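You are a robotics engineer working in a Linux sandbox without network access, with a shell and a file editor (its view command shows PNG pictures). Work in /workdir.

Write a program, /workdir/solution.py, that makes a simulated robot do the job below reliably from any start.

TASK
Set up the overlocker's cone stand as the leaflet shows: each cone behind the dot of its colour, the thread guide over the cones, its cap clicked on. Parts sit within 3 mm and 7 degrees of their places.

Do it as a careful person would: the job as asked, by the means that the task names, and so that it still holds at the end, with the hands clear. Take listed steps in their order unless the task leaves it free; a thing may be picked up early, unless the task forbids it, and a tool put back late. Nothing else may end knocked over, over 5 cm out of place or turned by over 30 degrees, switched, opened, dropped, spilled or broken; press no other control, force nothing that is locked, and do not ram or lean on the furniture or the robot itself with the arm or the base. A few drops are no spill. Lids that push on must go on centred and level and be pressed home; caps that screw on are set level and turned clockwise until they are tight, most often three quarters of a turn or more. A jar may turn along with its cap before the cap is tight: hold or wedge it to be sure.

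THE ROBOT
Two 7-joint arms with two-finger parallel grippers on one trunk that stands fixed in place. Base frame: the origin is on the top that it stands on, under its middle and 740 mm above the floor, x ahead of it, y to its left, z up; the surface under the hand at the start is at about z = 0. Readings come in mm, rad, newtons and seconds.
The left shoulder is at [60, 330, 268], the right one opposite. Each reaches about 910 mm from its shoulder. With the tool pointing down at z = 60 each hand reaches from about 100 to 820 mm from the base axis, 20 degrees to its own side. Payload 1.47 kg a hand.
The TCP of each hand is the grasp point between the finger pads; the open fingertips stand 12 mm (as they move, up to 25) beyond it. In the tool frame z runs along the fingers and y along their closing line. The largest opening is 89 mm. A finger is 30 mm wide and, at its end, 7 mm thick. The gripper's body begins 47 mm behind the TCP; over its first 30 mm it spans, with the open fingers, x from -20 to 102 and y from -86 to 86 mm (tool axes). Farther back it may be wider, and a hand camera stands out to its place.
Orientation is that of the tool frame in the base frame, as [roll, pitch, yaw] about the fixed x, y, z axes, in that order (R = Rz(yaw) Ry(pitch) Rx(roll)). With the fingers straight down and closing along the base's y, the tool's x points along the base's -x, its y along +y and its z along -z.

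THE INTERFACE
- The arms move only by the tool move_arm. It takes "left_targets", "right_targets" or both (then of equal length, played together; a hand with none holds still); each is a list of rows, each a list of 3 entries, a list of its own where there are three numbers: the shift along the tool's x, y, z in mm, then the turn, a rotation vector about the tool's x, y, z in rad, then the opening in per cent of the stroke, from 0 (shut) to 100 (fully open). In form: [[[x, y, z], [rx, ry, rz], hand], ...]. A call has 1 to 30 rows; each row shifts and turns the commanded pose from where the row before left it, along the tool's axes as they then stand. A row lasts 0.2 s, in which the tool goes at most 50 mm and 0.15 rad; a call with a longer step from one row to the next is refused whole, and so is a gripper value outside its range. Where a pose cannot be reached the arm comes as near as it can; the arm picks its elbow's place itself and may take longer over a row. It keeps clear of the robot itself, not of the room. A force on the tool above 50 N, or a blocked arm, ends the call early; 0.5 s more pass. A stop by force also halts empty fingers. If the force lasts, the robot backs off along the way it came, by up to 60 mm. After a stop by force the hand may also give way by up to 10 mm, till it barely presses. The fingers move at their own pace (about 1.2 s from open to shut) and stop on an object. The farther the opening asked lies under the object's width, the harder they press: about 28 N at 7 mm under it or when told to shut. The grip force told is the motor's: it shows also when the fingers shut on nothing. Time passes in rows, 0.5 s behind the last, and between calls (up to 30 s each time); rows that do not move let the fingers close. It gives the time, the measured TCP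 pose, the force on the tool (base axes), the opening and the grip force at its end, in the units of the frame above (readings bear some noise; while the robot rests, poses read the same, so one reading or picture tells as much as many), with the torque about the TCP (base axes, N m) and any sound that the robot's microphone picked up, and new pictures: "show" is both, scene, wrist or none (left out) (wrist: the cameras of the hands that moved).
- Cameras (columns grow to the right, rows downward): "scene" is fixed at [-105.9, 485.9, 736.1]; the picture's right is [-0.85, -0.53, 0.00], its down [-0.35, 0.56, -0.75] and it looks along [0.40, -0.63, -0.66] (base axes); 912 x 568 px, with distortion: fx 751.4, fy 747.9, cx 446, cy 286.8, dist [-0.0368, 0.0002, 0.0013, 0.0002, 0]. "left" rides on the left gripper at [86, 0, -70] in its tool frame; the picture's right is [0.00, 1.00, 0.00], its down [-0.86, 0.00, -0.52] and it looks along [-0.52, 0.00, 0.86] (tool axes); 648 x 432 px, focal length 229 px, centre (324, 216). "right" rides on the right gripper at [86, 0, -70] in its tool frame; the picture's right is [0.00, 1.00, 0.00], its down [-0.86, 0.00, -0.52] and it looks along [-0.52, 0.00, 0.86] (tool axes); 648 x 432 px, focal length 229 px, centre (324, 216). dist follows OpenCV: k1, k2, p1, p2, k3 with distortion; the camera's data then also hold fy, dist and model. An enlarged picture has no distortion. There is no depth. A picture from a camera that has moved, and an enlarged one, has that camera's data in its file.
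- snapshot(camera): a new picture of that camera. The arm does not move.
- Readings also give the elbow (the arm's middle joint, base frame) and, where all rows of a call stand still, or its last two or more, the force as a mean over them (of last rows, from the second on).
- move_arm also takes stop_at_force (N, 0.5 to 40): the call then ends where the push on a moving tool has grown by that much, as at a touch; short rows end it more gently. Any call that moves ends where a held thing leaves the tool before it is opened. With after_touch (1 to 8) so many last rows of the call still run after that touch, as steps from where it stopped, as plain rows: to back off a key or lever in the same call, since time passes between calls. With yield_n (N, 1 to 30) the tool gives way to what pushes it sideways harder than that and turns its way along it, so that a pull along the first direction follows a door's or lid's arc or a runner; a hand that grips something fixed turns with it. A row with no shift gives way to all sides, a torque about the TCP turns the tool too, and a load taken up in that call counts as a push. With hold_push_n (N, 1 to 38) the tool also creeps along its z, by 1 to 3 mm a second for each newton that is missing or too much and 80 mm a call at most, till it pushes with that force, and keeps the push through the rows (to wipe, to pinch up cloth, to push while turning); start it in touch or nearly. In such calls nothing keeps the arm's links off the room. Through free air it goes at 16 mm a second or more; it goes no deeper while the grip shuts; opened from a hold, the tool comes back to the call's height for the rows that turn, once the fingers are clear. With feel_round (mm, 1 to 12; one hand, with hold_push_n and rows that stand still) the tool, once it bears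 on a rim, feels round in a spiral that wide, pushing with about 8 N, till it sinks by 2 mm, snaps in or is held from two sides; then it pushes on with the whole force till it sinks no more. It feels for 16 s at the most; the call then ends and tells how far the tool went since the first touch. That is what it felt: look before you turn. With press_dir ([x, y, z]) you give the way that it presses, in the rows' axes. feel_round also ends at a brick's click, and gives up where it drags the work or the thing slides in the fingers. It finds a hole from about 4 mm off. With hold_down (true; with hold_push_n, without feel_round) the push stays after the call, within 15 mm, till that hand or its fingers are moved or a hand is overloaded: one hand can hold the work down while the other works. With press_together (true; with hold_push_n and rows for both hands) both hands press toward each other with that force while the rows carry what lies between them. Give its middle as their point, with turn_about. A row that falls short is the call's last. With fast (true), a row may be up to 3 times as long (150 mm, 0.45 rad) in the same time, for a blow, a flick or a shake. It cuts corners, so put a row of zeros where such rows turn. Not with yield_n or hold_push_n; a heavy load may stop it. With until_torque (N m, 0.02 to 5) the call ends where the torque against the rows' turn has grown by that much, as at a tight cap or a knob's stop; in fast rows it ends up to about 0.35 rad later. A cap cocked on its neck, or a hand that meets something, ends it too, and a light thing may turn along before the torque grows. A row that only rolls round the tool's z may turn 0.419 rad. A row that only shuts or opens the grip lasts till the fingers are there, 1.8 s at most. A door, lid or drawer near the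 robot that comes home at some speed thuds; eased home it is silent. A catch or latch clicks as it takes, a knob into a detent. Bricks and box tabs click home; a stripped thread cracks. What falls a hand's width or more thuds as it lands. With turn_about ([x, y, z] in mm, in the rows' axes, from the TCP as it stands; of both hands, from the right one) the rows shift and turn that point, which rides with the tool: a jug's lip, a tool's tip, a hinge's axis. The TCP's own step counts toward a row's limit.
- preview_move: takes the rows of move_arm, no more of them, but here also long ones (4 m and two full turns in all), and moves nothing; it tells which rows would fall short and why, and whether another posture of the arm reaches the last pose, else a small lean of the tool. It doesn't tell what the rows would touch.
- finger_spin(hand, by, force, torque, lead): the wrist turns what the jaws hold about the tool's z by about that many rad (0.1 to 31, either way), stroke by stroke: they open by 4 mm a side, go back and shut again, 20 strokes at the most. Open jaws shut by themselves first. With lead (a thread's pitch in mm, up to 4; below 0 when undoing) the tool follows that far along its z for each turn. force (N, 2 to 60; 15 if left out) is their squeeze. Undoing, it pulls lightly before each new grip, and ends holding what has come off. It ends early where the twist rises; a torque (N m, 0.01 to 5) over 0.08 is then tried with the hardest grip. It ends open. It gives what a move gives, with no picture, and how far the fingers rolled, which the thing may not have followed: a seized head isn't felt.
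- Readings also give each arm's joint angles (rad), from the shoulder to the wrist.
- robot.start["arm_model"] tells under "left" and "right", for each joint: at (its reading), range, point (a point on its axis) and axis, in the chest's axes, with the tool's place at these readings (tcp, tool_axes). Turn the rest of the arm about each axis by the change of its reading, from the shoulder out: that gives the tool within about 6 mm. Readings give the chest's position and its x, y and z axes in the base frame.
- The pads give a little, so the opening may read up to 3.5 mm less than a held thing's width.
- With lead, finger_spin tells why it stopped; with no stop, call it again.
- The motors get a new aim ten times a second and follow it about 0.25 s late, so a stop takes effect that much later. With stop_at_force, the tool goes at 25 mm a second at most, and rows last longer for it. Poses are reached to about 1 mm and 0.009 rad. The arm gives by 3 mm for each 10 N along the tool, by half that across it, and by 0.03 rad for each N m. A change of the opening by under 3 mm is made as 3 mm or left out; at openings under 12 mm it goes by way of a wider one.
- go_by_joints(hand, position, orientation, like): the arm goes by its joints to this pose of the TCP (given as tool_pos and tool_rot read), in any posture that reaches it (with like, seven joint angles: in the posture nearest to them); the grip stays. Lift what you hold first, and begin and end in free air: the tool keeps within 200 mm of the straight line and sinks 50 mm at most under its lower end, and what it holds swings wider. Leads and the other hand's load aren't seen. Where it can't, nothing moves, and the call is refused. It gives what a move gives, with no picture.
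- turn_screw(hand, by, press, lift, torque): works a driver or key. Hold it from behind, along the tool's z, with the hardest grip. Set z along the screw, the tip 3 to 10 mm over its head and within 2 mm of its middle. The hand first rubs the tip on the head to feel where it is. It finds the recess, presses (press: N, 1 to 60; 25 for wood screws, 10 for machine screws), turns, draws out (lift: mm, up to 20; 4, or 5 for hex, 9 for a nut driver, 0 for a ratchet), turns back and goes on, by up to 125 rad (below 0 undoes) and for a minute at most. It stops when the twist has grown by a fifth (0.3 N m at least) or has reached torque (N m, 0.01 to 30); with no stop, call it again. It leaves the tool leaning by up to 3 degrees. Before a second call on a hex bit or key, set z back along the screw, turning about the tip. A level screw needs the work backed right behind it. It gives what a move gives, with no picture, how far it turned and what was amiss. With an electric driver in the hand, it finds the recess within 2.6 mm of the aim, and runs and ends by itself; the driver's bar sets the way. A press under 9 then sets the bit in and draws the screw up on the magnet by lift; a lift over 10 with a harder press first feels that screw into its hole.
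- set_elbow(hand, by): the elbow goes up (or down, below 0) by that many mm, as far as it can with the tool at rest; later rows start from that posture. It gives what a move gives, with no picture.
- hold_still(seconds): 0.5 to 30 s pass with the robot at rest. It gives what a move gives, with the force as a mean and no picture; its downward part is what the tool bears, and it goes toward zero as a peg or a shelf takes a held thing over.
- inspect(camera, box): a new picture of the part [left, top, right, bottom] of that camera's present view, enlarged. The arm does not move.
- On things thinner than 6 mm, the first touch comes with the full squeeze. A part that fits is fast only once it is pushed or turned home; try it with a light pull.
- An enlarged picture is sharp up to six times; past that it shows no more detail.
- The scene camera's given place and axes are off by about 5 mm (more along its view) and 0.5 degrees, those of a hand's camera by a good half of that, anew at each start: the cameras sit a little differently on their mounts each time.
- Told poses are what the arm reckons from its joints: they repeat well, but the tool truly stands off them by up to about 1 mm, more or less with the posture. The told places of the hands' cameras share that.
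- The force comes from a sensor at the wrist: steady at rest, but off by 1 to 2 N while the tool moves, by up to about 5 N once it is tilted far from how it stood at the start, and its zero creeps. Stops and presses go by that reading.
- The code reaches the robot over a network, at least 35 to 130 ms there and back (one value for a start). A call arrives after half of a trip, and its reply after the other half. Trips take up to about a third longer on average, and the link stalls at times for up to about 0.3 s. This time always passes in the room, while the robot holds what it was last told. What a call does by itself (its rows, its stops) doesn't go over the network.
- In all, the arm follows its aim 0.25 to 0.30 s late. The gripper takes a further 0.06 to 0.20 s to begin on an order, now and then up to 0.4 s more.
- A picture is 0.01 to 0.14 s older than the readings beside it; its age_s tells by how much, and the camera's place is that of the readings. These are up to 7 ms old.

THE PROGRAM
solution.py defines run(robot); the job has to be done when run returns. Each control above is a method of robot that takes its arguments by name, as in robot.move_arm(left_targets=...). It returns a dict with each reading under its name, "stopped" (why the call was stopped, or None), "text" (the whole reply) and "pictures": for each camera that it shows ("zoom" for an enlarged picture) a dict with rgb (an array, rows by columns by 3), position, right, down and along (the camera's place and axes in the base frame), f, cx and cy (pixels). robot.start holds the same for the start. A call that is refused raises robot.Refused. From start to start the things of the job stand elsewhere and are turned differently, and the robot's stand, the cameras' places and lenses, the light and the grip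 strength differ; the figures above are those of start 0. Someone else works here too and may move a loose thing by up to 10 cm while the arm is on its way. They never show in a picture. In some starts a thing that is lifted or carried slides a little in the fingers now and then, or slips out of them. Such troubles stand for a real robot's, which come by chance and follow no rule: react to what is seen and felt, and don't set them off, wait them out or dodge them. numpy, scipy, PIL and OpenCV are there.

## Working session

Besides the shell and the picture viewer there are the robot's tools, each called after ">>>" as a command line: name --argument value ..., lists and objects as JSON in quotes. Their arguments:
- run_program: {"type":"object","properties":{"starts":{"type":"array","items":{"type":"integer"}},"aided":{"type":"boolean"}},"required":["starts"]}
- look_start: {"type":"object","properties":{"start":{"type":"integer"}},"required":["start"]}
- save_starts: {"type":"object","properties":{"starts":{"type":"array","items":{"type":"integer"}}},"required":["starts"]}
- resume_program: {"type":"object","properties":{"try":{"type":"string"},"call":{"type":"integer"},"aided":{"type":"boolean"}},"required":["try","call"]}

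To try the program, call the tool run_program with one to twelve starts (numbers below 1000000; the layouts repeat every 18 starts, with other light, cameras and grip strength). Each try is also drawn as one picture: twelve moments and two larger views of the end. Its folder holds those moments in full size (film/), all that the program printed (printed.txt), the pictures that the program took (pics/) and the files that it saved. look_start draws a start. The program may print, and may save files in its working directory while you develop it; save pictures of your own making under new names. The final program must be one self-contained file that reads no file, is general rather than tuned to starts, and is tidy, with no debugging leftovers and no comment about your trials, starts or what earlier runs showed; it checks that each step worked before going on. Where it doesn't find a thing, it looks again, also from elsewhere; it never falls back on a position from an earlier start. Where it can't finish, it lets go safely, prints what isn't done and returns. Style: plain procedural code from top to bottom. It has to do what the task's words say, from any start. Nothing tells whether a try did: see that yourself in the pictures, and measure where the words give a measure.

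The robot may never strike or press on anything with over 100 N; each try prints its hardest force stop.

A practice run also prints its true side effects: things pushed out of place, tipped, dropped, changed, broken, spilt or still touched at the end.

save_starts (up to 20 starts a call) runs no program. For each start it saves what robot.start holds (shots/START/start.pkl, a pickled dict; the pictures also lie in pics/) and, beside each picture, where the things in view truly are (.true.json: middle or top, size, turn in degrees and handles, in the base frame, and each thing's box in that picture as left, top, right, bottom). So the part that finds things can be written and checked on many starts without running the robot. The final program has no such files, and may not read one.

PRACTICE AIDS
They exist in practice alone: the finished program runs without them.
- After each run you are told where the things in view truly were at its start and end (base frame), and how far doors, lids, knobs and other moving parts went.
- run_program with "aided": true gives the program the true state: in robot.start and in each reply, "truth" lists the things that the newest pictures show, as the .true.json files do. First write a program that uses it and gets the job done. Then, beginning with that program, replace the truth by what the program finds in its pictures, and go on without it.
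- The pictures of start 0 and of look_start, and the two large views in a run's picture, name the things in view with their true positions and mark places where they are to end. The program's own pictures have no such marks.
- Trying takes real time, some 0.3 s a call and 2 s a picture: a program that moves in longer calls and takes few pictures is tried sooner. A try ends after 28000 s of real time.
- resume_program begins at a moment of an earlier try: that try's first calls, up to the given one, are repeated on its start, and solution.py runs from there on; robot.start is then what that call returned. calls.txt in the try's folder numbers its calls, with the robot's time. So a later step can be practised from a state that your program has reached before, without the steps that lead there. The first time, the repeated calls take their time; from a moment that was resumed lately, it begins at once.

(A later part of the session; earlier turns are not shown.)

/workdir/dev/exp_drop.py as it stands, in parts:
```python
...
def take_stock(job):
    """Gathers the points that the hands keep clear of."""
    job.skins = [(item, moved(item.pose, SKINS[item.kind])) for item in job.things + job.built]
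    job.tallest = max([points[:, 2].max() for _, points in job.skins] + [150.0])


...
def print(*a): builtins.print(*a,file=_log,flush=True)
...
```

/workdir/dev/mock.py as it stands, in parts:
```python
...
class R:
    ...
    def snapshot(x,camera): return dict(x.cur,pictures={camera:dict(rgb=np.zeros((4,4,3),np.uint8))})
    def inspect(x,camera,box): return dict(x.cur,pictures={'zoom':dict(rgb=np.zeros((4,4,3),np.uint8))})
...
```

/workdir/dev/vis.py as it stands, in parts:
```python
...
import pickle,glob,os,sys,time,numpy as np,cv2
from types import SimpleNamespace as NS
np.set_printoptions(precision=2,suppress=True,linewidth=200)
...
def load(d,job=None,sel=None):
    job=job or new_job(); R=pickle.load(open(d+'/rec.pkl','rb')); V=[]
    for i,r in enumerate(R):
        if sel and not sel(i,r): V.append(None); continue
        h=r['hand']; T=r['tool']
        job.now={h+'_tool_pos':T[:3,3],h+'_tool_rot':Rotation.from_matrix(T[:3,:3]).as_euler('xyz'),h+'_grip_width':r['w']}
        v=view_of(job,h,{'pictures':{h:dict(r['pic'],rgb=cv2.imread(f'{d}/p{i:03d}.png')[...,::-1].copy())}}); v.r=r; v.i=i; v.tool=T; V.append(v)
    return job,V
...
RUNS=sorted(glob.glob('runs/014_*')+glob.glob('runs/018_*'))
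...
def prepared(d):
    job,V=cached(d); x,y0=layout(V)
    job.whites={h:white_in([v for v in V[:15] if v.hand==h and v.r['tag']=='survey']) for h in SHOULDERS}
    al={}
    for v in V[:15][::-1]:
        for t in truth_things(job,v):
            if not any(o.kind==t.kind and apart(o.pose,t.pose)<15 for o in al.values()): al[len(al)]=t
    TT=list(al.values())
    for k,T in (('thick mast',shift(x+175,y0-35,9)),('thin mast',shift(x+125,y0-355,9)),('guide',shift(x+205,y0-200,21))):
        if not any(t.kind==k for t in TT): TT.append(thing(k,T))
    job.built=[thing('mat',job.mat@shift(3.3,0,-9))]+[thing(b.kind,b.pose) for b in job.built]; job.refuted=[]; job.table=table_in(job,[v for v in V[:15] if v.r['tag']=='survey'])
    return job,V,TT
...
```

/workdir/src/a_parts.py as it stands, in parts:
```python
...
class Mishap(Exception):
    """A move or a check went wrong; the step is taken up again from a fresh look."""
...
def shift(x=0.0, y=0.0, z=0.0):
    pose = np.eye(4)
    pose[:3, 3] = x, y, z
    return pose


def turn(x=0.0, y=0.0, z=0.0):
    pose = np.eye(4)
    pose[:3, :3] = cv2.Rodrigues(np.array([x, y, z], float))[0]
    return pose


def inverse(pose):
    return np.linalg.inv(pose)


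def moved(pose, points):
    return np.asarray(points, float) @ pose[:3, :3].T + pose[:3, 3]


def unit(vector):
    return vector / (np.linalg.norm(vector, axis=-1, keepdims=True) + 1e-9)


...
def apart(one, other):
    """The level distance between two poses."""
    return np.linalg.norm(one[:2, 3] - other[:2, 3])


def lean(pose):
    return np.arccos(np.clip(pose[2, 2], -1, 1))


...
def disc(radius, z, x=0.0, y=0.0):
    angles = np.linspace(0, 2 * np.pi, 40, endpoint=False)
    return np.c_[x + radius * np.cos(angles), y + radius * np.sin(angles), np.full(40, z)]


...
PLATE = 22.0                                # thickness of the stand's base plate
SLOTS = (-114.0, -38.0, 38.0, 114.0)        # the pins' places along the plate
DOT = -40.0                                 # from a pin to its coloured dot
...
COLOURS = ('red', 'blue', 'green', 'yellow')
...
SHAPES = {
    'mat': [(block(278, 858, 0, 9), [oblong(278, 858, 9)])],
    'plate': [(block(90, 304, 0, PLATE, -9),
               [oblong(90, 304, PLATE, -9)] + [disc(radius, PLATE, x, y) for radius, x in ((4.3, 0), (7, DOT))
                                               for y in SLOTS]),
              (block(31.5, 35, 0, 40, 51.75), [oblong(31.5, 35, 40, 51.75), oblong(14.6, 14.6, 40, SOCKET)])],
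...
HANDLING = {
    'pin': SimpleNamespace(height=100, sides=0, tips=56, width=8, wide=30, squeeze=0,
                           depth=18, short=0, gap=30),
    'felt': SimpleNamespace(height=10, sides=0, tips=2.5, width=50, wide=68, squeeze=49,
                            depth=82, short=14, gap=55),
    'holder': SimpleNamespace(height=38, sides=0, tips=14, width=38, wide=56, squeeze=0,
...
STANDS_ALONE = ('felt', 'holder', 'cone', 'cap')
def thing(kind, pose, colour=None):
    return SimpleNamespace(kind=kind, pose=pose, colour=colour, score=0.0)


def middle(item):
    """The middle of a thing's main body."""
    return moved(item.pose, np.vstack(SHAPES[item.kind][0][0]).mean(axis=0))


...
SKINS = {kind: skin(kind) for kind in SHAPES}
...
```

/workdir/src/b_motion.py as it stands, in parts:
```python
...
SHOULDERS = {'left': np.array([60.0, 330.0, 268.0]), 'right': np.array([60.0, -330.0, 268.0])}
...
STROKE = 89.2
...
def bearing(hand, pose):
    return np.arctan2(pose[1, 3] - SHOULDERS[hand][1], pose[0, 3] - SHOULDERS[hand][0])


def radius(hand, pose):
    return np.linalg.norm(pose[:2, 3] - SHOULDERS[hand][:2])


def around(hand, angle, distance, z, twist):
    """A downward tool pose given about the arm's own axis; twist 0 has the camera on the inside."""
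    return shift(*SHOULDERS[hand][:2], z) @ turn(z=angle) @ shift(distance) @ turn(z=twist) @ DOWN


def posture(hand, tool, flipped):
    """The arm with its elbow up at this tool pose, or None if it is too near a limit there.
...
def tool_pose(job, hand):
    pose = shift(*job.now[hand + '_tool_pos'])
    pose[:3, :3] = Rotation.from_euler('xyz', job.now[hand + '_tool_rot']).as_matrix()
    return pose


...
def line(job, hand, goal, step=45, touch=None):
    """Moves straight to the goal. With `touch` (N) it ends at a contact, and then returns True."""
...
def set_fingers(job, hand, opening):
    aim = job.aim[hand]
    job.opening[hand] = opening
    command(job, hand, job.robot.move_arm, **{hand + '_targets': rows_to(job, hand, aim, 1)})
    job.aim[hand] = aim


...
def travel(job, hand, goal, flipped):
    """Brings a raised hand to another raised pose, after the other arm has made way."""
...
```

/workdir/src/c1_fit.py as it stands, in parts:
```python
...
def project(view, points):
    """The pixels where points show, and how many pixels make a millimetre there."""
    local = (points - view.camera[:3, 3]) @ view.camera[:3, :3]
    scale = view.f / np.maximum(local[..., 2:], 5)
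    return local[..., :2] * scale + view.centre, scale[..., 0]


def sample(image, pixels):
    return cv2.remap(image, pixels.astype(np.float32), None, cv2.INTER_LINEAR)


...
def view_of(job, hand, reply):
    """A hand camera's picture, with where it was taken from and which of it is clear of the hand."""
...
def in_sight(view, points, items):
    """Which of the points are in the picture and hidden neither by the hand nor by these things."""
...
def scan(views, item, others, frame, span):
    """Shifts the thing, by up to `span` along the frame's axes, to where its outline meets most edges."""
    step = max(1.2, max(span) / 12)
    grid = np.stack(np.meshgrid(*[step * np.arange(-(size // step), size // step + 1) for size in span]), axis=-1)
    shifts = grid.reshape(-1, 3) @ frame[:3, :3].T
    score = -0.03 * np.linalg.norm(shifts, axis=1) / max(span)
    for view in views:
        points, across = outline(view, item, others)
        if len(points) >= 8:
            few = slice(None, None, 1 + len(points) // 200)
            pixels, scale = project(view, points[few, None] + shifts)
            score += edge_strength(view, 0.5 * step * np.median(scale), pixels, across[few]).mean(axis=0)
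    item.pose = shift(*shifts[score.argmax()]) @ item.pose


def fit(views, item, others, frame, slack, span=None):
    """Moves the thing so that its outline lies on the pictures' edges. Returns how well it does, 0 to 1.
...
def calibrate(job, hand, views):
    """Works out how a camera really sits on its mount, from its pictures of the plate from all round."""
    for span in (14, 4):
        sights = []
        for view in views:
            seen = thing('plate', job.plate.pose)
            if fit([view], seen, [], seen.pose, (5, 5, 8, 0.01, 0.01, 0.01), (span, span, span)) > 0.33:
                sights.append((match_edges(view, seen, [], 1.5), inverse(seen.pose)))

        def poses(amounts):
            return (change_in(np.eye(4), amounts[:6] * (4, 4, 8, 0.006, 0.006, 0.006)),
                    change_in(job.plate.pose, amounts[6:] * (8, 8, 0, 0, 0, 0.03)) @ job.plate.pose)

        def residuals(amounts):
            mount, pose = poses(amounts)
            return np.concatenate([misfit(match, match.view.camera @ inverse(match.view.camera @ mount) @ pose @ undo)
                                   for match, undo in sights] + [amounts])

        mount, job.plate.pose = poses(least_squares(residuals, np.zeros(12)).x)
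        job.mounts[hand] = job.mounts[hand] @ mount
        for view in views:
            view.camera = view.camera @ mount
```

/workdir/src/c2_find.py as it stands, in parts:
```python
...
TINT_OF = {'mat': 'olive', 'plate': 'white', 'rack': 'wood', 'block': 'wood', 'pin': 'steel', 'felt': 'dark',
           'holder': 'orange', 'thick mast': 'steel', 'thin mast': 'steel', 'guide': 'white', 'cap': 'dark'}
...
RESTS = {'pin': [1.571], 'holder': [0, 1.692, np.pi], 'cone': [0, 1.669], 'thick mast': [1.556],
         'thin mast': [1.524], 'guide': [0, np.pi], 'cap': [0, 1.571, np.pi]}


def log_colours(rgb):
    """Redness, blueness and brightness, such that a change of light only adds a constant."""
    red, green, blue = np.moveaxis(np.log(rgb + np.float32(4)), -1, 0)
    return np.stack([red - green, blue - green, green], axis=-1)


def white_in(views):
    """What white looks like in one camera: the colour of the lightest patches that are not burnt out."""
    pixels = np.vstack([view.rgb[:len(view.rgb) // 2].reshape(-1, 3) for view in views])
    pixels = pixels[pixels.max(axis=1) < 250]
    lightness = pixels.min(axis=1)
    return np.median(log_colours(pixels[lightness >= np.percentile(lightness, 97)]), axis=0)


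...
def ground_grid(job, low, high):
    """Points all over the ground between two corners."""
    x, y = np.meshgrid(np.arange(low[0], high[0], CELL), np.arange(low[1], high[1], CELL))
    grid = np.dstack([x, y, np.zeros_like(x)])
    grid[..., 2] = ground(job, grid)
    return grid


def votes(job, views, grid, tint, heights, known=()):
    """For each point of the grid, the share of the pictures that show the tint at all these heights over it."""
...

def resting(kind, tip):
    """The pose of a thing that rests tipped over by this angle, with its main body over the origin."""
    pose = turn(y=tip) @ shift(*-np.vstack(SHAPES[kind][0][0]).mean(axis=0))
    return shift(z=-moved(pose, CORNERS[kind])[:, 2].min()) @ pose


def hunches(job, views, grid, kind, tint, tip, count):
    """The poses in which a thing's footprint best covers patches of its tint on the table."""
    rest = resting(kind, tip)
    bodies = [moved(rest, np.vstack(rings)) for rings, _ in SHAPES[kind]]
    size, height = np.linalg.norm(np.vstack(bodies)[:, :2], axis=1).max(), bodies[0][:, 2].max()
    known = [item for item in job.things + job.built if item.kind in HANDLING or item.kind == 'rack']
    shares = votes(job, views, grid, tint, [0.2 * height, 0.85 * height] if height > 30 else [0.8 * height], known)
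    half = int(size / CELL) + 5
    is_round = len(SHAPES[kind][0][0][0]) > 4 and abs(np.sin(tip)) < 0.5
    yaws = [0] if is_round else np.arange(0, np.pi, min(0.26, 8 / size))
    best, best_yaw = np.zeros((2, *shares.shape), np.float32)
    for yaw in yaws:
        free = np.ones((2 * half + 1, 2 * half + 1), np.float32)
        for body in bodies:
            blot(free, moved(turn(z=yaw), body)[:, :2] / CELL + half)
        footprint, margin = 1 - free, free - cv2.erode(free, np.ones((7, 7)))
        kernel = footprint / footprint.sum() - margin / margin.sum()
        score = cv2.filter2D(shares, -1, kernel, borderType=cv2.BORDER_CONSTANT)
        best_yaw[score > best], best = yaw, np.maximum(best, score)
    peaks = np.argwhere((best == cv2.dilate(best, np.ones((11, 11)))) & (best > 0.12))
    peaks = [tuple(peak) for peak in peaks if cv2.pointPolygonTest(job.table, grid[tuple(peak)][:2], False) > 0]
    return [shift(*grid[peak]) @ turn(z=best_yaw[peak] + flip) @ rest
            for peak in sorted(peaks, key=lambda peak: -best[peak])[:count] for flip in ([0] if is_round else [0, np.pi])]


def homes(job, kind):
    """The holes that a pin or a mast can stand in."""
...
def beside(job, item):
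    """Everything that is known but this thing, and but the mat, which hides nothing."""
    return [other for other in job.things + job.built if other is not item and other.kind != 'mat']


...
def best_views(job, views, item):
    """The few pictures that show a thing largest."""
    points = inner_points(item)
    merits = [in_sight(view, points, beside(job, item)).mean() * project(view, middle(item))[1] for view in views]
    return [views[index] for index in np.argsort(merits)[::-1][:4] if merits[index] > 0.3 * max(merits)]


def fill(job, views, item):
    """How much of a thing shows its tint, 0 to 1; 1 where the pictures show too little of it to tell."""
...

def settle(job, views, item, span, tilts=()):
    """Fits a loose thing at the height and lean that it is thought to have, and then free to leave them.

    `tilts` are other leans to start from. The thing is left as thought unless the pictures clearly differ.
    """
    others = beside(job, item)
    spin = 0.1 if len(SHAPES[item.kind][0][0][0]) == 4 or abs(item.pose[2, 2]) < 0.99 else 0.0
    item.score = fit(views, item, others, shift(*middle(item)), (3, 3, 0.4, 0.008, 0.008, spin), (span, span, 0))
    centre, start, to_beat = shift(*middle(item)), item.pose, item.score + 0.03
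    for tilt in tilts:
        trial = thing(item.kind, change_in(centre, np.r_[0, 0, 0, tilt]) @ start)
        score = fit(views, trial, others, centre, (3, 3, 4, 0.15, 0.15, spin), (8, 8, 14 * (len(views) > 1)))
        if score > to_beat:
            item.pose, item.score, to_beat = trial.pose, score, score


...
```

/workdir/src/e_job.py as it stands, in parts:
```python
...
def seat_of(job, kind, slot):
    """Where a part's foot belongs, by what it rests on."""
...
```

```bash
cd /workdir && python3 - <<'E'
s=open('src/c1_fit.py').read()
s=s.replace("for span in (14, 4):","for span in (18, 5):").replace("(5, 5, 8, 0.01, 0.01, 0.01)","(5, 5, 10, 0.01, 0.01, 0.01)").replace("(4, 4, 8, 0.006","(4, 4, 10, 0.006")
s=s.replace("    step = max(1.2, max(span) / 12)\n","    step = max(1.2, max(span) / (8 if min(span) else 12))\n")
open('src/c1_fit.py','w').write(s)
s=open('src/c2_find.py').read()
s=s.replace("'thin mast': [1.524], 'guide': [0, np.pi], 'cap'","'thin mast': [1.524], 'cap'")
s=s.replace("""    peaks = [tuple(peak) for peak in peaks if cv2.pointPolygonTest(job.table, grid[tuple(peak)][:2], False) > 0]
""","""    peaks = [tuple(peak) for peak in peaks if is_open_table(job, grid[tuple(peak)])]
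""")
s=s.replace('''def resting(kind, tip):''','''def is_open_table(job, point):
    return (cv2.pointPolygonTest(job.table, point[:2], False) > 0
            and np.linalg.norm(job.clutter[:, :2] - point[:2], axis=1).min(initial=99) > 15)


def resting(kind, tip):''')
a=s.index("def settle(")
s=s[:a]+'''def settle(job, views, item, span):
    """Fits a thing at the height and the lean that it is thought to have."""
    spin = 0.1 * (not is_round(item.kind, item.pose))
    item.score = fit(views, item, beside(job, item), shift(*middle(item)), (3, 3, 0.4, 0.008, 0.008, spin), (span, span, 0))


def unsettle(job, views, item, tilts):
    """Tries whether a thing rests on something instead, starting from each tilt; it takes a clearly better fit."""
    spin = 0.1 * (not is_round(item.kind, item.pose))
    centre, start, to_beat = shift(*middle(item)), item.pose, item.score + 0.03
    for tilt in tilts:
        trial = thing(item.kind, centre @ turn(*tilt) @ inverse(centre) @ start)
        score = fit(views, trial, beside(job, item), centre, (3, 3, 4, 0.15, 0.15, spin), (10, 10, 14 * (len(views) > 1)))
        if score > to_beat:
            item.pose, item.score, to_beat = trial.pose, score, score


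def overlap(item, other):
    return np.linalg.norm(middle(item) - middle(other)) < (25 if item.kind == other.kind else 10)


def find(job, views, grid, kind, colour=None, wanted=1, places=()):
    """Up to `wanted` things of one kind that the pictures show and that are not known yet.

    They are looked for at the given places, and, until enough are found, all over the grid.
    """
    known = [item for item in job.things + job.built if item.kind in HANDLING]
    found = []
    for anywhere in (False, True):
        poses = places if not anywhere else [
            pose for tip in RESTS.get(kind, [0])
            for pose in hunches(job, views, grid, kind, colour or TINT_OF[kind], tip, wanted + 2)]
        trials = [thing(kind, pose, colour) for pose in poses]
        for item in trials:
            item.views = best_views(job, views, item)
            settle(job, item.views, item, 12)
        for item in trials if anywhere and kind in HANDLING else []:
            if not any(other.score > 0.52 and overlap(item, other) for other in trials):
                unsettle(job, item.views, item, [(0, 0, 0)] + TILTS * is_round(kind, item.pose))
        for item in trials:
            item.score *= 0.65 ** sum(overlap(item, other) for other in job.refuted)
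            item.score *= 1 if TINT_OF.get(kind) == 'steel' else np.sqrt(fill(job, item.views, item))
        for item in sorted(trials, key=lambda item: -item.score):
            if item.score > (0.3 if kind in HANDLING else 0.15) and not any(overlap(item, other) for other in known + found):
                found.append(item)
        if len(found) >= wanted:
            break
    return found[:wanted]
'''
s=s.replace("""    is_round = len(SHAPES[kind][0][0][0]) > 4 and abs(np.sin(tip)) < 0.5
    yaws = [0] if is_round else np.arange(0, np.pi, min(0.26, 8 / size))
""","""    yaws, flips = ([0], [0]) if is_round(kind, rest) else (np.arange(0, np.pi, min(0.26, 8 / size)), [0, np.pi])
""").replace("for flip in ([0] if is_round else [0, np.pi])]","for flip in flips]")
s=s.replace('''def hunches(''','''def is_round(kind, pose):
    """Whether a thing in this pose looks the same however it is turned about the vertical."""
    return len(SHAPES[kind][0][0][0]) > 4 and bool(abs(pose[2, 2]) > 0.8)


def hunches(''')
s=s.replace("\n\n\ndef log_colours","\nTILTS = list(disc(0.35, 0)[::8])\n\n\ndef log_colours")
open('src/c2_find.py','w').write(s)
E
cat > src/c3_look.py <<'E'


# ---------------------------------------------------------------- looking

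REACH = (-150, -1000), (800, 1000)          # the corners of the area that is searched
OVERVIEW = {'right': (-1.25, -0.35, 0.55), 'left': (-0.75, 0.15)}       # bearings to look from
PARTS = ([('cone', colour, 1) for colour in COLOURS]
         + [(kind, None, count) for kind, count in (('holder', 4), ('guide', 1), ('felt', 4), ('thick mast', 1),
                                                    ('thin mast', 1), ('pin', 4), ('cap', 1))])


def look(job, hand):
    return view_of(job, hand, job.robot.snapshot(camera=hand))


def look_closely(job, hand, points, margin):
    """An enlarged picture of these points, with a margin in mm around them."""
    wide = job.lenses[hand]
    wide.camera = tool_pose(job, hand) @ wide.on_tool @ job.mounts[hand]
    pixels, scale = project(wide, points)
    low, high = (pixels - margin * scale[:, None]).min(axis=0), (pixels + margin * scale[:, None]).max(axis=0)
    frame = np.array(wide.rgb.shape[1::-1])
    half = frame / 2 * np.clip(((high - low) / frame).max(), 1 / 6, 1)
    centre = np.clip((low + high) / 2, half, frame - half)
    box = [int(edge) for edge in (*(centre - half), *(centre + half))]
    return view_of(job, hand, job.robot.inspect(camera=hand, box=box))


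def head(item):
    """Points on as much of a part as a close look takes in."""
    points = SKINS[item.kind]
    top = [0, 0, HANDLING[item.kind].height]
    reach = {'guide': 62, 'thick mast': 70, 'thin mast': 70}.get(item.kind, 999) if lean(item.pose) < 0.5 else 999
    return moved(item.pose, points[np.linalg.norm(points - top, axis=1) < reach])


def overview(job, variant):
    """Pictures of the whole table from high up; each variant takes them from other places."""
    views = []
    for hand, angles in OVERVIEW.items():
        for angle in angles:
            twist = np.pi + (0, 1.3, -1.3)[variant % 3]
            pose = around(hand, angle + 0.2 * (variant % 2), 380, max(340, job.tallest + 90), twist)
            job.opening[hand] = STROKE
            travel(job, hand, pose, False)
            set_fingers(job, hand, STROKE)
            views.append(look(job, hand))
    return views


def round_the_plate(job, hand):
    """Pictures of the plate from two heights and from all sides."""
    spot = min((job.plate.pose @ shift(0, y) for y in (-76, -38, 0, 38, 76)), key=lambda pose: abs(radius(hand, pose) - 400))
    views = []
    for z, twist in ((240, 0.6), (190, 0.6), (190, 2.2), (240, np.pi), (190, -2.2), (190, -0.6), (240, -1.5)):
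        pose = around(hand, bearing(hand, spot), radius(hand, spot), spot[2, 3] + z, twist)
        if posture(hand, pose, False):
            travel(job, hand, pose, False)
            views.append(look(job, hand))
    line(job, hand, shift(z=60) @ job.aim[hand])
    return views


def table_in(job, views):
    """The outline of the table top."""
    grid = ground_grid(job, *REACH)
    wood = votes(job, views, grid, 'table', [0]) + votes(job, views, grid, 'olive', [0]) > 0.6
    _, patches, sizes, _ = cv2.connectedComponentsWithStats(cv2.erode(wood.astype(np.uint8), np.ones((7, 7))))
    top = grid[patches == 1 + sizes[1:, cv2.CC_STAT_AREA].argmax()]
    return cv2.boxPoints(cv2.minAreaRect(top[:, :2].astype(np.float32)))


def leaflet_in(job, views):
    """Points on the leaflet: the paper that leans away behind the mat."""
    grid = ground_grid(job, *REACH)
    paper = cv2.blur(votes(job, views, grid, 'white', [15]), (5, 5)) > 0.5
    points = grid[::4, ::4][cv2.morphologyEx(paper.astype(np.uint8), cv2.MORPH_CLOSE, np.ones((15, 15)))[::4, ::4] > 0]
    x, y, _ = moved(inverse(job.plate.pose), points).T
    behind = (x > 230) & (np.abs(y) < 330)
    points[:, 2] = np.clip(2 * (x - x[behind].min(initial=300)) + 20, 0, 250)
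    return points[behind & (x < 420)]


def dots_in(job, views):
    """The colours of the plate's dots, in the order of the pins."""
    hues = {'red': (1, 0.17), 'blue': (-0.3, 0.9), 'green': (-0.9, -0.4), 'yellow': (0.17, -1)}
    seen = []
    for y in SLOTS:
        points = moved(job.plate.pose, disc(3, PLATE, DOT, y)[::5])
        seen.append(sum((sample(log_colours(view.rgb) - job.whites[view.hand], project(view, points)[0][None])
                         [0, in_sight(view, points, []), :2]).sum(axis=0) for view in views))
    return max(permutations(COLOURS), key=lambda order: sum(unit(hue) @ hues[name] for hue, name in zip(seen, order)))


def take_note(job, views, low, high):
    """Brings the list of loose parts up to date with these pictures, between two corners of the table."""
    job.things = [item for item in job.things if TINT_OF.get(item.kind) == 'steel' or fill(job, views, item) > 0.4]
    grid = ground_grid(job, low, high)
    for kind, colour, count in PARTS:
        wanted = count - sum((item.kind, item.colour) == (kind, colour) for item in job.things + job.built)
        if wanted > 0:
            places = homes(job, kind) + [job.seat] * (job.wanted == (kind, colour))
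            job.things += find(job, views, grid, kind, colour, wanted, places)
    take_stock(job)


def get_bearings(job):
    """Finds the fixed things, calibrates both hand cameras on the plate, and finds the parts."""
    for hand in SHOULDERS:
        job.lenses[hand] = view_of(job, hand, job.robot.start)
        job.lenses[hand].on_tool = inverse(tool_pose(job, hand)) @ job.lenses[hand].camera
    views = []
    for variant in range(3):
        views += overview(job, variant)
        job.whites = {hand: white_in([view for view in views if view.hand == hand]) for hand in SHOULDERS}
        job.built, job.table = [], table_in(job, views)
        for kind in ('mat', 'plate'):
            job.built += find(job, [view for view in views if view.hand == 'right'], ground_grid(job, *REACH), kind)
        if len(job.built) == 2:
            break
    else:
        raise Mishap('the mat and the base plate are not to be seen')
    job.mat, job.plate = job.built
    for hand in ('left', 'right'):
        views += round_the_plate(job, hand)
        calibrate(job, hand, [view for view in views if view.hand == hand])
    settle(job, best_views(job, views, job.mat), job.mat, 15)
    job.clutter, job.dots = leaflet_in(job, views), dots_in(job, views)
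    for kind, count in (('rack', 1), ('block', 2)):
        job.built += find(job, views, ground_grid(job, *REACH), kind, wanted=count)
    take_note(job, views, *REACH)


def survey(job, variant):
    take_note(job, overview(job, variant), *REACH)


def look_again(job, hand, spot):
    """Checks from above that the things around a spot are still where they were."""
    take_note(job, [look(job, hand)], spot[:2] - 200, spot[:2] + 200)


def measure_loose(job, hand, item):
    """Measures a loose part from close by. Returns whether it is there."""
    views = [look_closely(job, hand, head(item), 16)]
    settle(job, views, item, 15)
    if item.kind != 'guide':
        unsettle(job, views, item, [(0, 0, 0)] + TILTS * bool(item.score < 0.55 and item.kind in STANDS_ALONE))
    return item.score > 0.42 and (TINT_OF.get(item.kind) == 'steel' or fill(job, views, item) > 0.5)


def measure_grip(job, hand, plan):
    """The pose of the tool in the frame of the part that it holds, which may have slid."""
    tool = tool_pose(job, hand)
    item = thing(plan.item.kind, tool @ inverse(plan.grip))
    points = head(item) if item.kind == 'guide' else moved(item.pose, SKINS[item.kind])
    pads = tool @ shift(z=15)
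    score = fit([look_closely(job, hand, points, 12)], item, [], pads, (1, 0.3, 4, 0.004, 0.025, 0.004), (1.2, 0, 12))
    return inverse(item.pose) @ tool if score > 0.35 else plan.grip


def measure_seat(job, hand, kind, slot, held):
    """Measures what the held part is to go on, as this hand sees it from where it is."""
    seat, handling = seat_of(job, kind, slot), HANDLING[kind]
    mouth = moved(seat, disc(18, handling.depth))
    if kind in ('pin', 'felt', 'holder', 'cone', 'thick mast'):
        dot = moved(job.plate.pose, disc(4, PLATE, DOT, SLOTS[slot]))
        view = look_closely(job, hand, mouth if kind == 'thick mast' else np.vstack([mouth, dot]), 12)
        before = job.plate.pose
        fit([view], job.plate, beside(job, job.plate) + [held], seat, (2, 2, 0.1, 0, 0, 0.002), (5, 5, 0))
        for item in job.fitted.values():
            item.pose = job.plate.pose @ inverse(before) @ item.pose
        bases = [(job.fitted['pin', slot], 0.2, 0)] if kind in ('felt', 'holder', 'cone') else []
    else:
        view = look_closely(job, hand, np.vstack([mouth, mouth - [0, 0, 35]]), 14)
        bases = {'thin mast': [('thick mast', 1, 6)], 'guide': [('thin mast', 1, 6)],
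                 'cap': [('guide', 2, 8), ('thin mast', 1, 3)]}[kind]
        bases = [(job.fitted[name, 0], play, span) for name, play, span in bases]
    for item, play, span in bases:
        fit([view], item, beside(job, item) + [held], item.pose @ shift(z=10), (play, play, 0.1, 0.015, 0.015, 0.01),
            span and (span, span, 0))


def sits(job, hand, placed):
    """Whether a part that was let go shows in its place; its pose is then the measured one."""
    seat = middle(placed)
    play = 12 if placed.kind == 'guide' else 3
    views = [look_closely(job, hand, head(placed), 10 + play)]
    score = fit(views, placed, beside(job, placed), placed.pose, (play / 4, play / 4, 0.2, 0.015, 0.015, 0.01), (play, play, 0))
    return score > 0.4 and np.linalg.norm(middle(placed) - seat) < play + 1
E
sed -i 's/^from types import SimpleNamespace/from itertools import permutations\nfrom types import SimpleNamespace/' src/a_parts.py
python3 - <<'E'
s=open('/workdir/dev/vis.py').read()
s=s.replace("job.refuted=[];","job.refuted=[]; job.clutter=np.zeros((0,3)); job.wanted=job.seat=None; job.plate=job.built[1];")
s+="\ndef take_stock(job): pass\n"
open('/workdir/dev/vis.py','w').write(s)
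E
cat > tmp/t11.py <<'E'
import sys; sys.path.insert(0,'/workdir/dev')
from vis import *
for d in RUNS[int(sys.argv[1])::2]:
    job,V,TT=prepared(d); W=[v for v in V[:29] if v.r['tag']!='survey2']; built=job.built; t0=time.time(); job.built=[]
    raw=[v for v in load(d,sel=lambda i,r:i<15 and r['tag']=='survey' and r['hand']=='right')[1] if v]
    for kind in('mat','plate'): job.built+=find(job,raw,ground_grid(job,*REACH),kind)
    job.mat,job.plate=job.built; e0=apart(job.plate.pose,job.true); job.plate.pose=job.true
    settle(job,best_views(job,W,job.mat),job.mat,15)
    job.clutter,job.dots=leaflet_in(job,W),dots_in(job,W)
    for kind,count in(('rack',1),('block',2)): job.built+=find(job,W,ground_grid(job,*REACH),kind,wanted=count)
    take_note(job,W,*REACH); c=moved(inverse(job.true),job.clutter)
    out=[d[-7:],'%.1f'%e0,''.join(c[0] for c in job.dots),str(c.min(0)[:2].astype(int))+str(c.max(0)[:2].astype(int))]; last=None
    for it in job.built+job.things:
        tr=[t for t in TT+built if t.kind==it.kind and t.colour==it.colour]
        e,t=min([(np.linalg.norm(middle(it)-middle(t)),t) for t in tr],default=(999,None),key=lambda x:x[0])
        if it.kind!=last: out.append('|'+it.kind[:5]); last=it.kind
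        out.append('%d:'%(it.score*100)+('%d'%e if e<25 else 'X')+('~%d(%d)'%(np.degrees(lean(it.pose)),getattr(t,'tilt',0)) if lean(it.pose)>.05 or getattr(t,'tilt',0)>2 else ''))
    print(' '.join(out),len(job.things),'%.0fs'%(time.time()-t0),flush=True)
    pickle.dump([(t.kind,t.pose,t.colour) for t in job.things+job.built],open('tmp/found_'+d[5:]+'.pkl','wb'))
E
export OMP_NUM_THREADS=1 OPENBLAS_NUM_THREADS=1 && (timeout 570 python3 tmp/t11.py 0 & timeout 570 python3 tmp/t11.py 1; wait)
```

```text
start11 2.0 rbgy [ 253 -224][409 304] |mat 58:1 |plate 48:0 |rack 46:0 |block 51:0 32:4 |cone 57:0 48:1 44:1 44:1 |holde 66:1 63:1 60:0 59:0 |guide 53:1 |felt 56:1 56:0 52:1 49:0 |thick 33:5 |thin  36:0 |pin 61:0 48:0 47:0 45:1 |cap 49:X~25(0) 20 28s
_start0 3.2 rbgy [ 231 -320][411 256] |mat 54:4 |plate 60:0 |rack 57:1 |block 48:1 20:3 |cone 62:0 59:1 67:1 54:0 |holde 58:0 58:0 55:1 49:1 |guide 47:2~4(0) |felt 60:0 56:0 37:2~3(0) |thick 45:1 |thin  43:1 |pin 57:0 56:0 49:1 48:1 |cap 53:X 19 31s
_start7 1.0 rbgy [ 241 -320][409 184] |mat 51:3 |plate 46:0 |rack 52:1 |block 53:0 32:0 |cone 60:0 52:1 47:1 46:1 |holde 57:0 57:1 52:0 46:0 |guide 51:2 |felt 58:1 56:1~11(13) 56:1~12(13) 53:3 |thick 47:1 |thin  40:1 |pin 50:1 46:0 41:1 39:1 |cap 39:X~81(0) 20 37s
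start14 2.0 rbgy [ 241 -228][409 312] |mat 49:4 |plate 51:0 |rack 52:2 |block 48:0 29:2 |cone 58:0 45:1 46:2 53:2 |holde 51:1 48:1 47:1 41:1~10(0) |guide 47:1 |felt 55:1 54:2~4(0) 44:6 39:3~8(14) |thick 49:0 |thin  36:4 |pin 50:0 47:0 43:0 43:2 |cap 41:X 20 41s
start22 3.9 rbgy [ 241 -236][409 304] |mat 54:1 |plate 56:0 |rack 52:1 |block 66:1 24:3 |cone 56:1 51:2 59:1 48:0 |holde 68:1 67:0 65:1~21(20) 54:1 |guide 57:0 |felt 67:1 63:1 62:0 61:1 |thick 45:1 |thin  50:1 |pin 48:2 43:1 43:1 38:1 |cap 58:X 20 29s
start18 2.7 rbgy [ 231 -320][411 256] |mat 54:2 |plate 56:0 |rack 52:1 |block 62:0 16:5 |cone 58:1 57:1 50:1 55:0 |holde 63:1 62:1 61:1 47:0 |guide 56:1 |felt 60:0 57:0 37:0 |thick 37:1 |thin  44:0 |pin 47:1 44:1 40:1 37:1 |cap 56:X 19 33s
start24 3.8 rbgy [ 265 -244][409 284] |mat 51:1 |plate 54:0 |rack 36:3 |block 62:0 19:6 |cone 38:3 40:1 40:1 38:3 |holde 67:1 60:1 48:1 46:1 |guide 44:1 |felt 63:1 56:2~16(16) 55:1 51:0 |thick 39:3 |thin  49:1 |pin 43:2 40:0 39:3 37:3 |cap 51:X 20 36s
start23 2.1 rbgy [ 241 -320][409 208] |mat 53:3 |plate 57:0 |rack 53:2 |block 30:3 18:7 |cone 57:0 55:1 56:1 49:1 |holde 61:0 60:0 58:0 57:1~21(24) |guide 59:0 |felt 65:2 60:1 57:1 55:2 |thick 56:0 |thin  38:1 |pin 45:1 44:0 43:2 40:2 |cap 50:X~151(0) 20 28s
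start25 3.4 rbgy [ 241 -320][409 184] |mat 53:2 |plate 42:0 |rack 57:1 |block 53:0 21:2 |cone 60:1 47:0 54:0 43:1 |holde 57:1 53:1 50:0 44:0 |guide 53:0 |felt 59:2 58:0 55:2~9(13) 51:5~9(13) |thick 43:1 |thin  43:1 |pin 49:0 47:1 47:1 45:1 |cap 42:X~151(0) 20 33s
start27 4.9 rbgy [ 265 -320][409 220] |mat 45:3 |plate 42:0 |rack 37:2 |block 53:1 27:3 |cone 47:2 38:1 53:1 42:1 |holde 55:1 54:2 52:1 47:1 |guide 48:1 |felt 51:2~2(0) 50:1 48:1~16(18) 45:4 |thick 36:2 |thin  46:1 |pin 42:2 38:1 37:1 35:1 |cap 46:X 20 37s
start29 9.8 rbgy [ 253 -224][409 304] |mat 59:2 |plate 35:0 |rack 46:1 |block 48:1 27:4 |cone 53:1 52:2 47:1 44:1 |holde 64:0 63:1 58:0 56:1 |guide 54:2 |felt 57:0 55:1 50:1 49:0 |thick 32:5 |thin  38:0 |pin 62:2 52:1 47:1 44:1 |cap 48:X~20(0) 20 27s
start32 3.1 rbgy [ 241 -228][409 312] |mat 56:1 |plate 56:0 |rack 46:1 |block 32:2 25:3 |cone 48:0 45:2 53:0 53:1 |holde 51:0 50:1 42:1 42:2 |guide 51:2 |felt 58:1 58:1 54:1 51:0~12(14) |thick 34:1 |thin  36:1 |pin 50:1 49:0 46:0 39:1 |cap 43:X 20 33s
```

```bash
cd /workdir && ls . src dev && cat build.sh && wc -l src/* && cat src/a_parts.py
```

```text
.:
__pycache__
build.sh
dev
pics
runs
shots
solution.py
src
start0
tmp

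dev:
brief.sh
cal0.py
cal1.py
exp_drop.py
kin.py
meas.py
mock.py
mont.py
plantest.py
pt2.py
vis.py
vis0.py
x1.py
x10.py
x2.py
x3.py
x4.py
x5.py
x6.py
x7.py
x8.py
x9.py
xlib.py
xlib2.py

src:
a_parts.py
b_motion.py
c1_fit.py
c2_find.py
c3_look.py
c_stub.py
d_plan.py
e_job.py
z_dev.py
#!/bin/bash
cd /workdir/src
case $1 in
 stub) cat a_parts.py b_motion.py c_stub.py d_plan.py e_job.py z_dev.py > ../solution.py;;
 dev) cat a_parts.py b_motion.py c_vision.py d_plan.py e_job.py z_dev.py z_rec.py > ../solution.py;;
 final) cat a_parts.py b_motion.py c_vision.py d_plan.py e_job.py > ../solution.py;;
esac
python3 -m py_compile ../solution.py && wc -l ../solution.py
  179 src/a_parts.py
  209 src/b_motion.py
  187 src/c1_fit.py
  214 src/c2_find.py
  190 src/c3_look.py
   84 src/c_stub.py
  138 src/d_plan.py
  231 src/e_job.py
   32 src/z_dev.py
 1464 total
"""Sets up the overlocker's cone stand in the order of its leaflet.

Every part goes through the same round: find it with a hand camera, measure it from close by,
take it, measure it in the fingers, measure its seat, ease it in by feel, and look at the result.
Lengths are in mm and angles in rad. A pose is a 4 x 4 matrix in the base frame; a part's own
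frame has its origin in the middle of its foot and z along its axis.
"""
from itertools import permutations
from types import SimpleNamespace

import cv2
import numpy as np
from scipy.optimize import least_squares
from scipy.spatial import ConvexHull
from scipy.spatial.transform import Rotation


class Mishap(Exception):
    """A move or a check went wrong; the step is taken up again from a fresh look."""


# ---------------------------------------------------------------- poses

def shift(x=0.0, y=0.0, z=0.0):
    pose = np.eye(4)
    pose[:3, 3] = x, y, z
    return pose


def turn(x=0.0, y=0.0, z=0.0):
    pose = np.eye(4)
    pose[:3, :3] = cv2.Rodrigues(np.array([x, y, z], float))[0]
    return pose


def inverse(pose):
    return np.linalg.inv(pose)


def moved(pose, points):
    return np.asarray(points, float) @ pose[:3, :3].T + pose[:3, 3]


def unit(vector):
    return vector / (np.linalg.norm(vector, axis=-1, keepdims=True) + 1e-9)


def wrapped(angle):
    return (angle + np.pi) % (2 * np.pi) - np.pi


def apart(one, other):
    """The level distance between two poses."""
    return np.linalg.norm(one[:2, 3] - other[:2, 3])


def lean(pose):
    return np.arccos(np.clip(pose[2, 2], -1, 1))


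def heading(pose):
    return np.arctan2(-pose[0, 1], pose[1, 1])


# ---------------------------------------------------------------- the parts

def disc(radius, z, x=0.0, y=0.0):
    angles = np.linspace(0, 2 * np.pi, 40, endpoint=False)
    return np.c_[x + radius * np.cos(angles), y + radius * np.sin(angles), np.full(40, z)]


def oblong(length, width, z, x=0.0, y=0.0):
    corners = np.array([[1, 1], [-1, 1], [-1, -1], [1, -1]]) * [length / 2, width / 2] + [x, y]
    return np.c_[corners, np.full(4, z)]


def turned(*profile):
    """A convex round body from (radius, height) pairs."""
    return [disc(radius, z) for radius, z in profile]


def block(length, width, bottom, top, x=0.0, y=0.0):
    return [oblong(length, width, bottom, x, y), oblong(length, width, top, x, y)]


PLATE = 22.0                                # thickness of the stand's base plate
SLOTS = (-114.0, -38.0, 38.0, 114.0)        # the pins' places along the plate
DOT = -40.0                                 # from a pin to its coloured dot
SOCKET = 50.0                               # from the row of pins to the mast
RACK = (-78.0, -26.0, 26.0, 78.0)           # the pins' places along their rack
COLOURS = ('red', 'blue', 'green', 'yellow')

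# Each shape is a list of convex bodies from the bottom up, each with the edges on its end faces.
SHAPES = {
    'mat': [(block(278, 858, 0, 9), [oblong(278, 858, 9)])],
    'plate': [(block(90, 304, 0, PLATE, -9),
               [oblong(90, 304, PLATE, -9)] + [disc(radius, PLATE, x, y) for radius, x in ((4.3, 0), (7, DOT))
                                               for y in SLOTS]),
              (block(31.5, 35, 0, 40, 51.75), [oblong(31.5, 35, 40, 51.75), oblong(14.6, 14.6, 40, SOCKET)])],
    'rack': [(block(30, 200, 0, 21), [oblong(30, 200, 21)] + [disc(4.4, 21, 0, y) for y in RACK])],
    'block': [(block(28, 28, 0, 24), [oblong(28, 28, 24)])],
    'pin': [(turned((2.8, 0), (3.95, 1.8), (3.95, 98.2), (2.8, 100)), [disc(2.8, 0), disc(2.8, 100)])],
    'felt': [(turned((26, 0), (26.9, 1), (26.9, 9), (26, 10)), [disc(26, 10), disc(5.9, 10)])],
    'holder': [(turned((21, 0), (16.9, 33.6), (13, 38)), [disc(21, 0), disc(6.5, 0), disc(13, 38), disc(4.45, 38)])],
    'cone': [(turned((26.4, 0), (28.9, 15.5), (20.8, 97.4), (17.4, 102)), []),
             (turned((12.9, 102), (11.75, 112)), [disc(11.75, 112), disc(8.6, 112)])],
    'thick mast': [(block(14, 14, 0, 135), []),
                   (block(18, 18, 135, 165), [oblong(18, 18, 165), oblong(10.6, 10.6, 165)])],
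    'thin mast': [(block(10, 10, 0, 85), []),
                  (block(18, 18, 85, 89), [oblong(18, 18, 89)]),
                  (block(10, 10, 89, 102), []),
                  (turned((4, 102), (4, 112), (2.65, 114)), [disc(2.65, 114)])],
    'guide': [(block(14, 248, 2, 10, -50), [oblong(14, 248, 10, -50)]),
              (block(32, 13, 2, 10, -27), []),
              (block(22, 22, 0, 14), [oblong(22, 22, 14), oblong(10.6, 10.6, 14)])],
    'cap': [(turned((11.8, 0), (11.8, 17.5), (9.7, 20)), [disc(11.8, 0), disc(4.2, 0), disc(11.8, 17.5), disc(9.7, 20)])],
}

# How a part is handled. height: its length; sides: in how many ways it fits (0 if it is round);
# tips: where on it the fingertips go; width: what it measures there; wide and squeeze: the openings
# before and in the grip; depth: how far it slides from the mouth of its seat to the bottom;
# short: how far above the bottom it is let go; gap: from how high the seat shows past it.
HANDLING = {
    'pin': SimpleNamespace(height=100, sides=0, tips=56, width=8, wide=30, squeeze=0,
                           depth=18, short=0, gap=30),
    'felt': SimpleNamespace(height=10, sides=0, tips=2.5, width=50, wide=68, squeeze=49,
                            depth=82, short=14, gap=55),
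    'holder': SimpleNamespace(height=38, sides=0, tips=14, width=38, wide=56, squeeze=0,
                              depth=72, short=0, gap=50),
    'cone': SimpleNamespace(height=112, sides=0, tips=76, width=46, wide=62, squeeze=0,
                            depth=72, short=0, gap=85),
    'thick mast': SimpleNamespace(height=165, sides=4, tips=137, width=18, wide=40, squeeze=0,
                                  depth=31.7, short=0, gap=60),
    'thin mast': SimpleNamespace(height=114, sides=4, tips=92, width=10, wide=32, squeeze=0,
                                 depth=27, short=0, gap=45),
    'guide': SimpleNamespace(height=14, sides=1, tips=2, width=22, wide=44, squeeze=0,
                             depth=25, short=0, gap=45),
    'cap': SimpleNamespace(height=20, sides=0, tips=5, width=24, wide=42, squeeze=0,
                           depth=11, short=0, gap=35),
}
STANDS_ALONE = ('felt', 'holder', 'cone', 'cap')


def thing(kind, pose, colour=None):
    return SimpleNamespace(kind=kind, pose=pose, colour=colour, score=0.0)


def middle(item):
    """The middle of a thing's main body."""
    return moved(item.pose, np.vstack(SHAPES[item.kind][0][0]).mean(axis=0))


def forget(job, item):
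    job.things = [other for other in job.things if other is not item]


def along_edges(ring, spacing):
    """Points along a closed line, at most about `spacing` from each other."""
    sides = np.roll(ring, -1, axis=0) - ring
    counts = np.ceil(np.linalg.norm(sides, axis=1) / spacing).astype(int)
    side = np.repeat(np.arange(len(ring)), counts)
    share = (np.arange(len(side)) - (np.cumsum(counts) - counts)[side]) / counts[side]
    return ring[side] + share[:, None] * sides[side]


def skin(kind):
    """Points all over a shape's sides, for keeping clear of it."""
    points = []
    for rings, _ in SHAPES[kind]:
        for low, high in zip(rings, rings[1:]):
            for ring in np.linspace(low, high, 2 + int((high[0, 2] - low[0, 2]) / 12)):
                points.append(along_edges(ring, 8) if len(ring) == 4 else ring[::2])
    return np.vstack(points)


SKINS = {kind: skin(kind) for kind in SHAPES}
CORNERS = {kind: np.vstack([ring for rings, _ in shape for ring in rings]) for kind, shape in SHAPES.items()}
```

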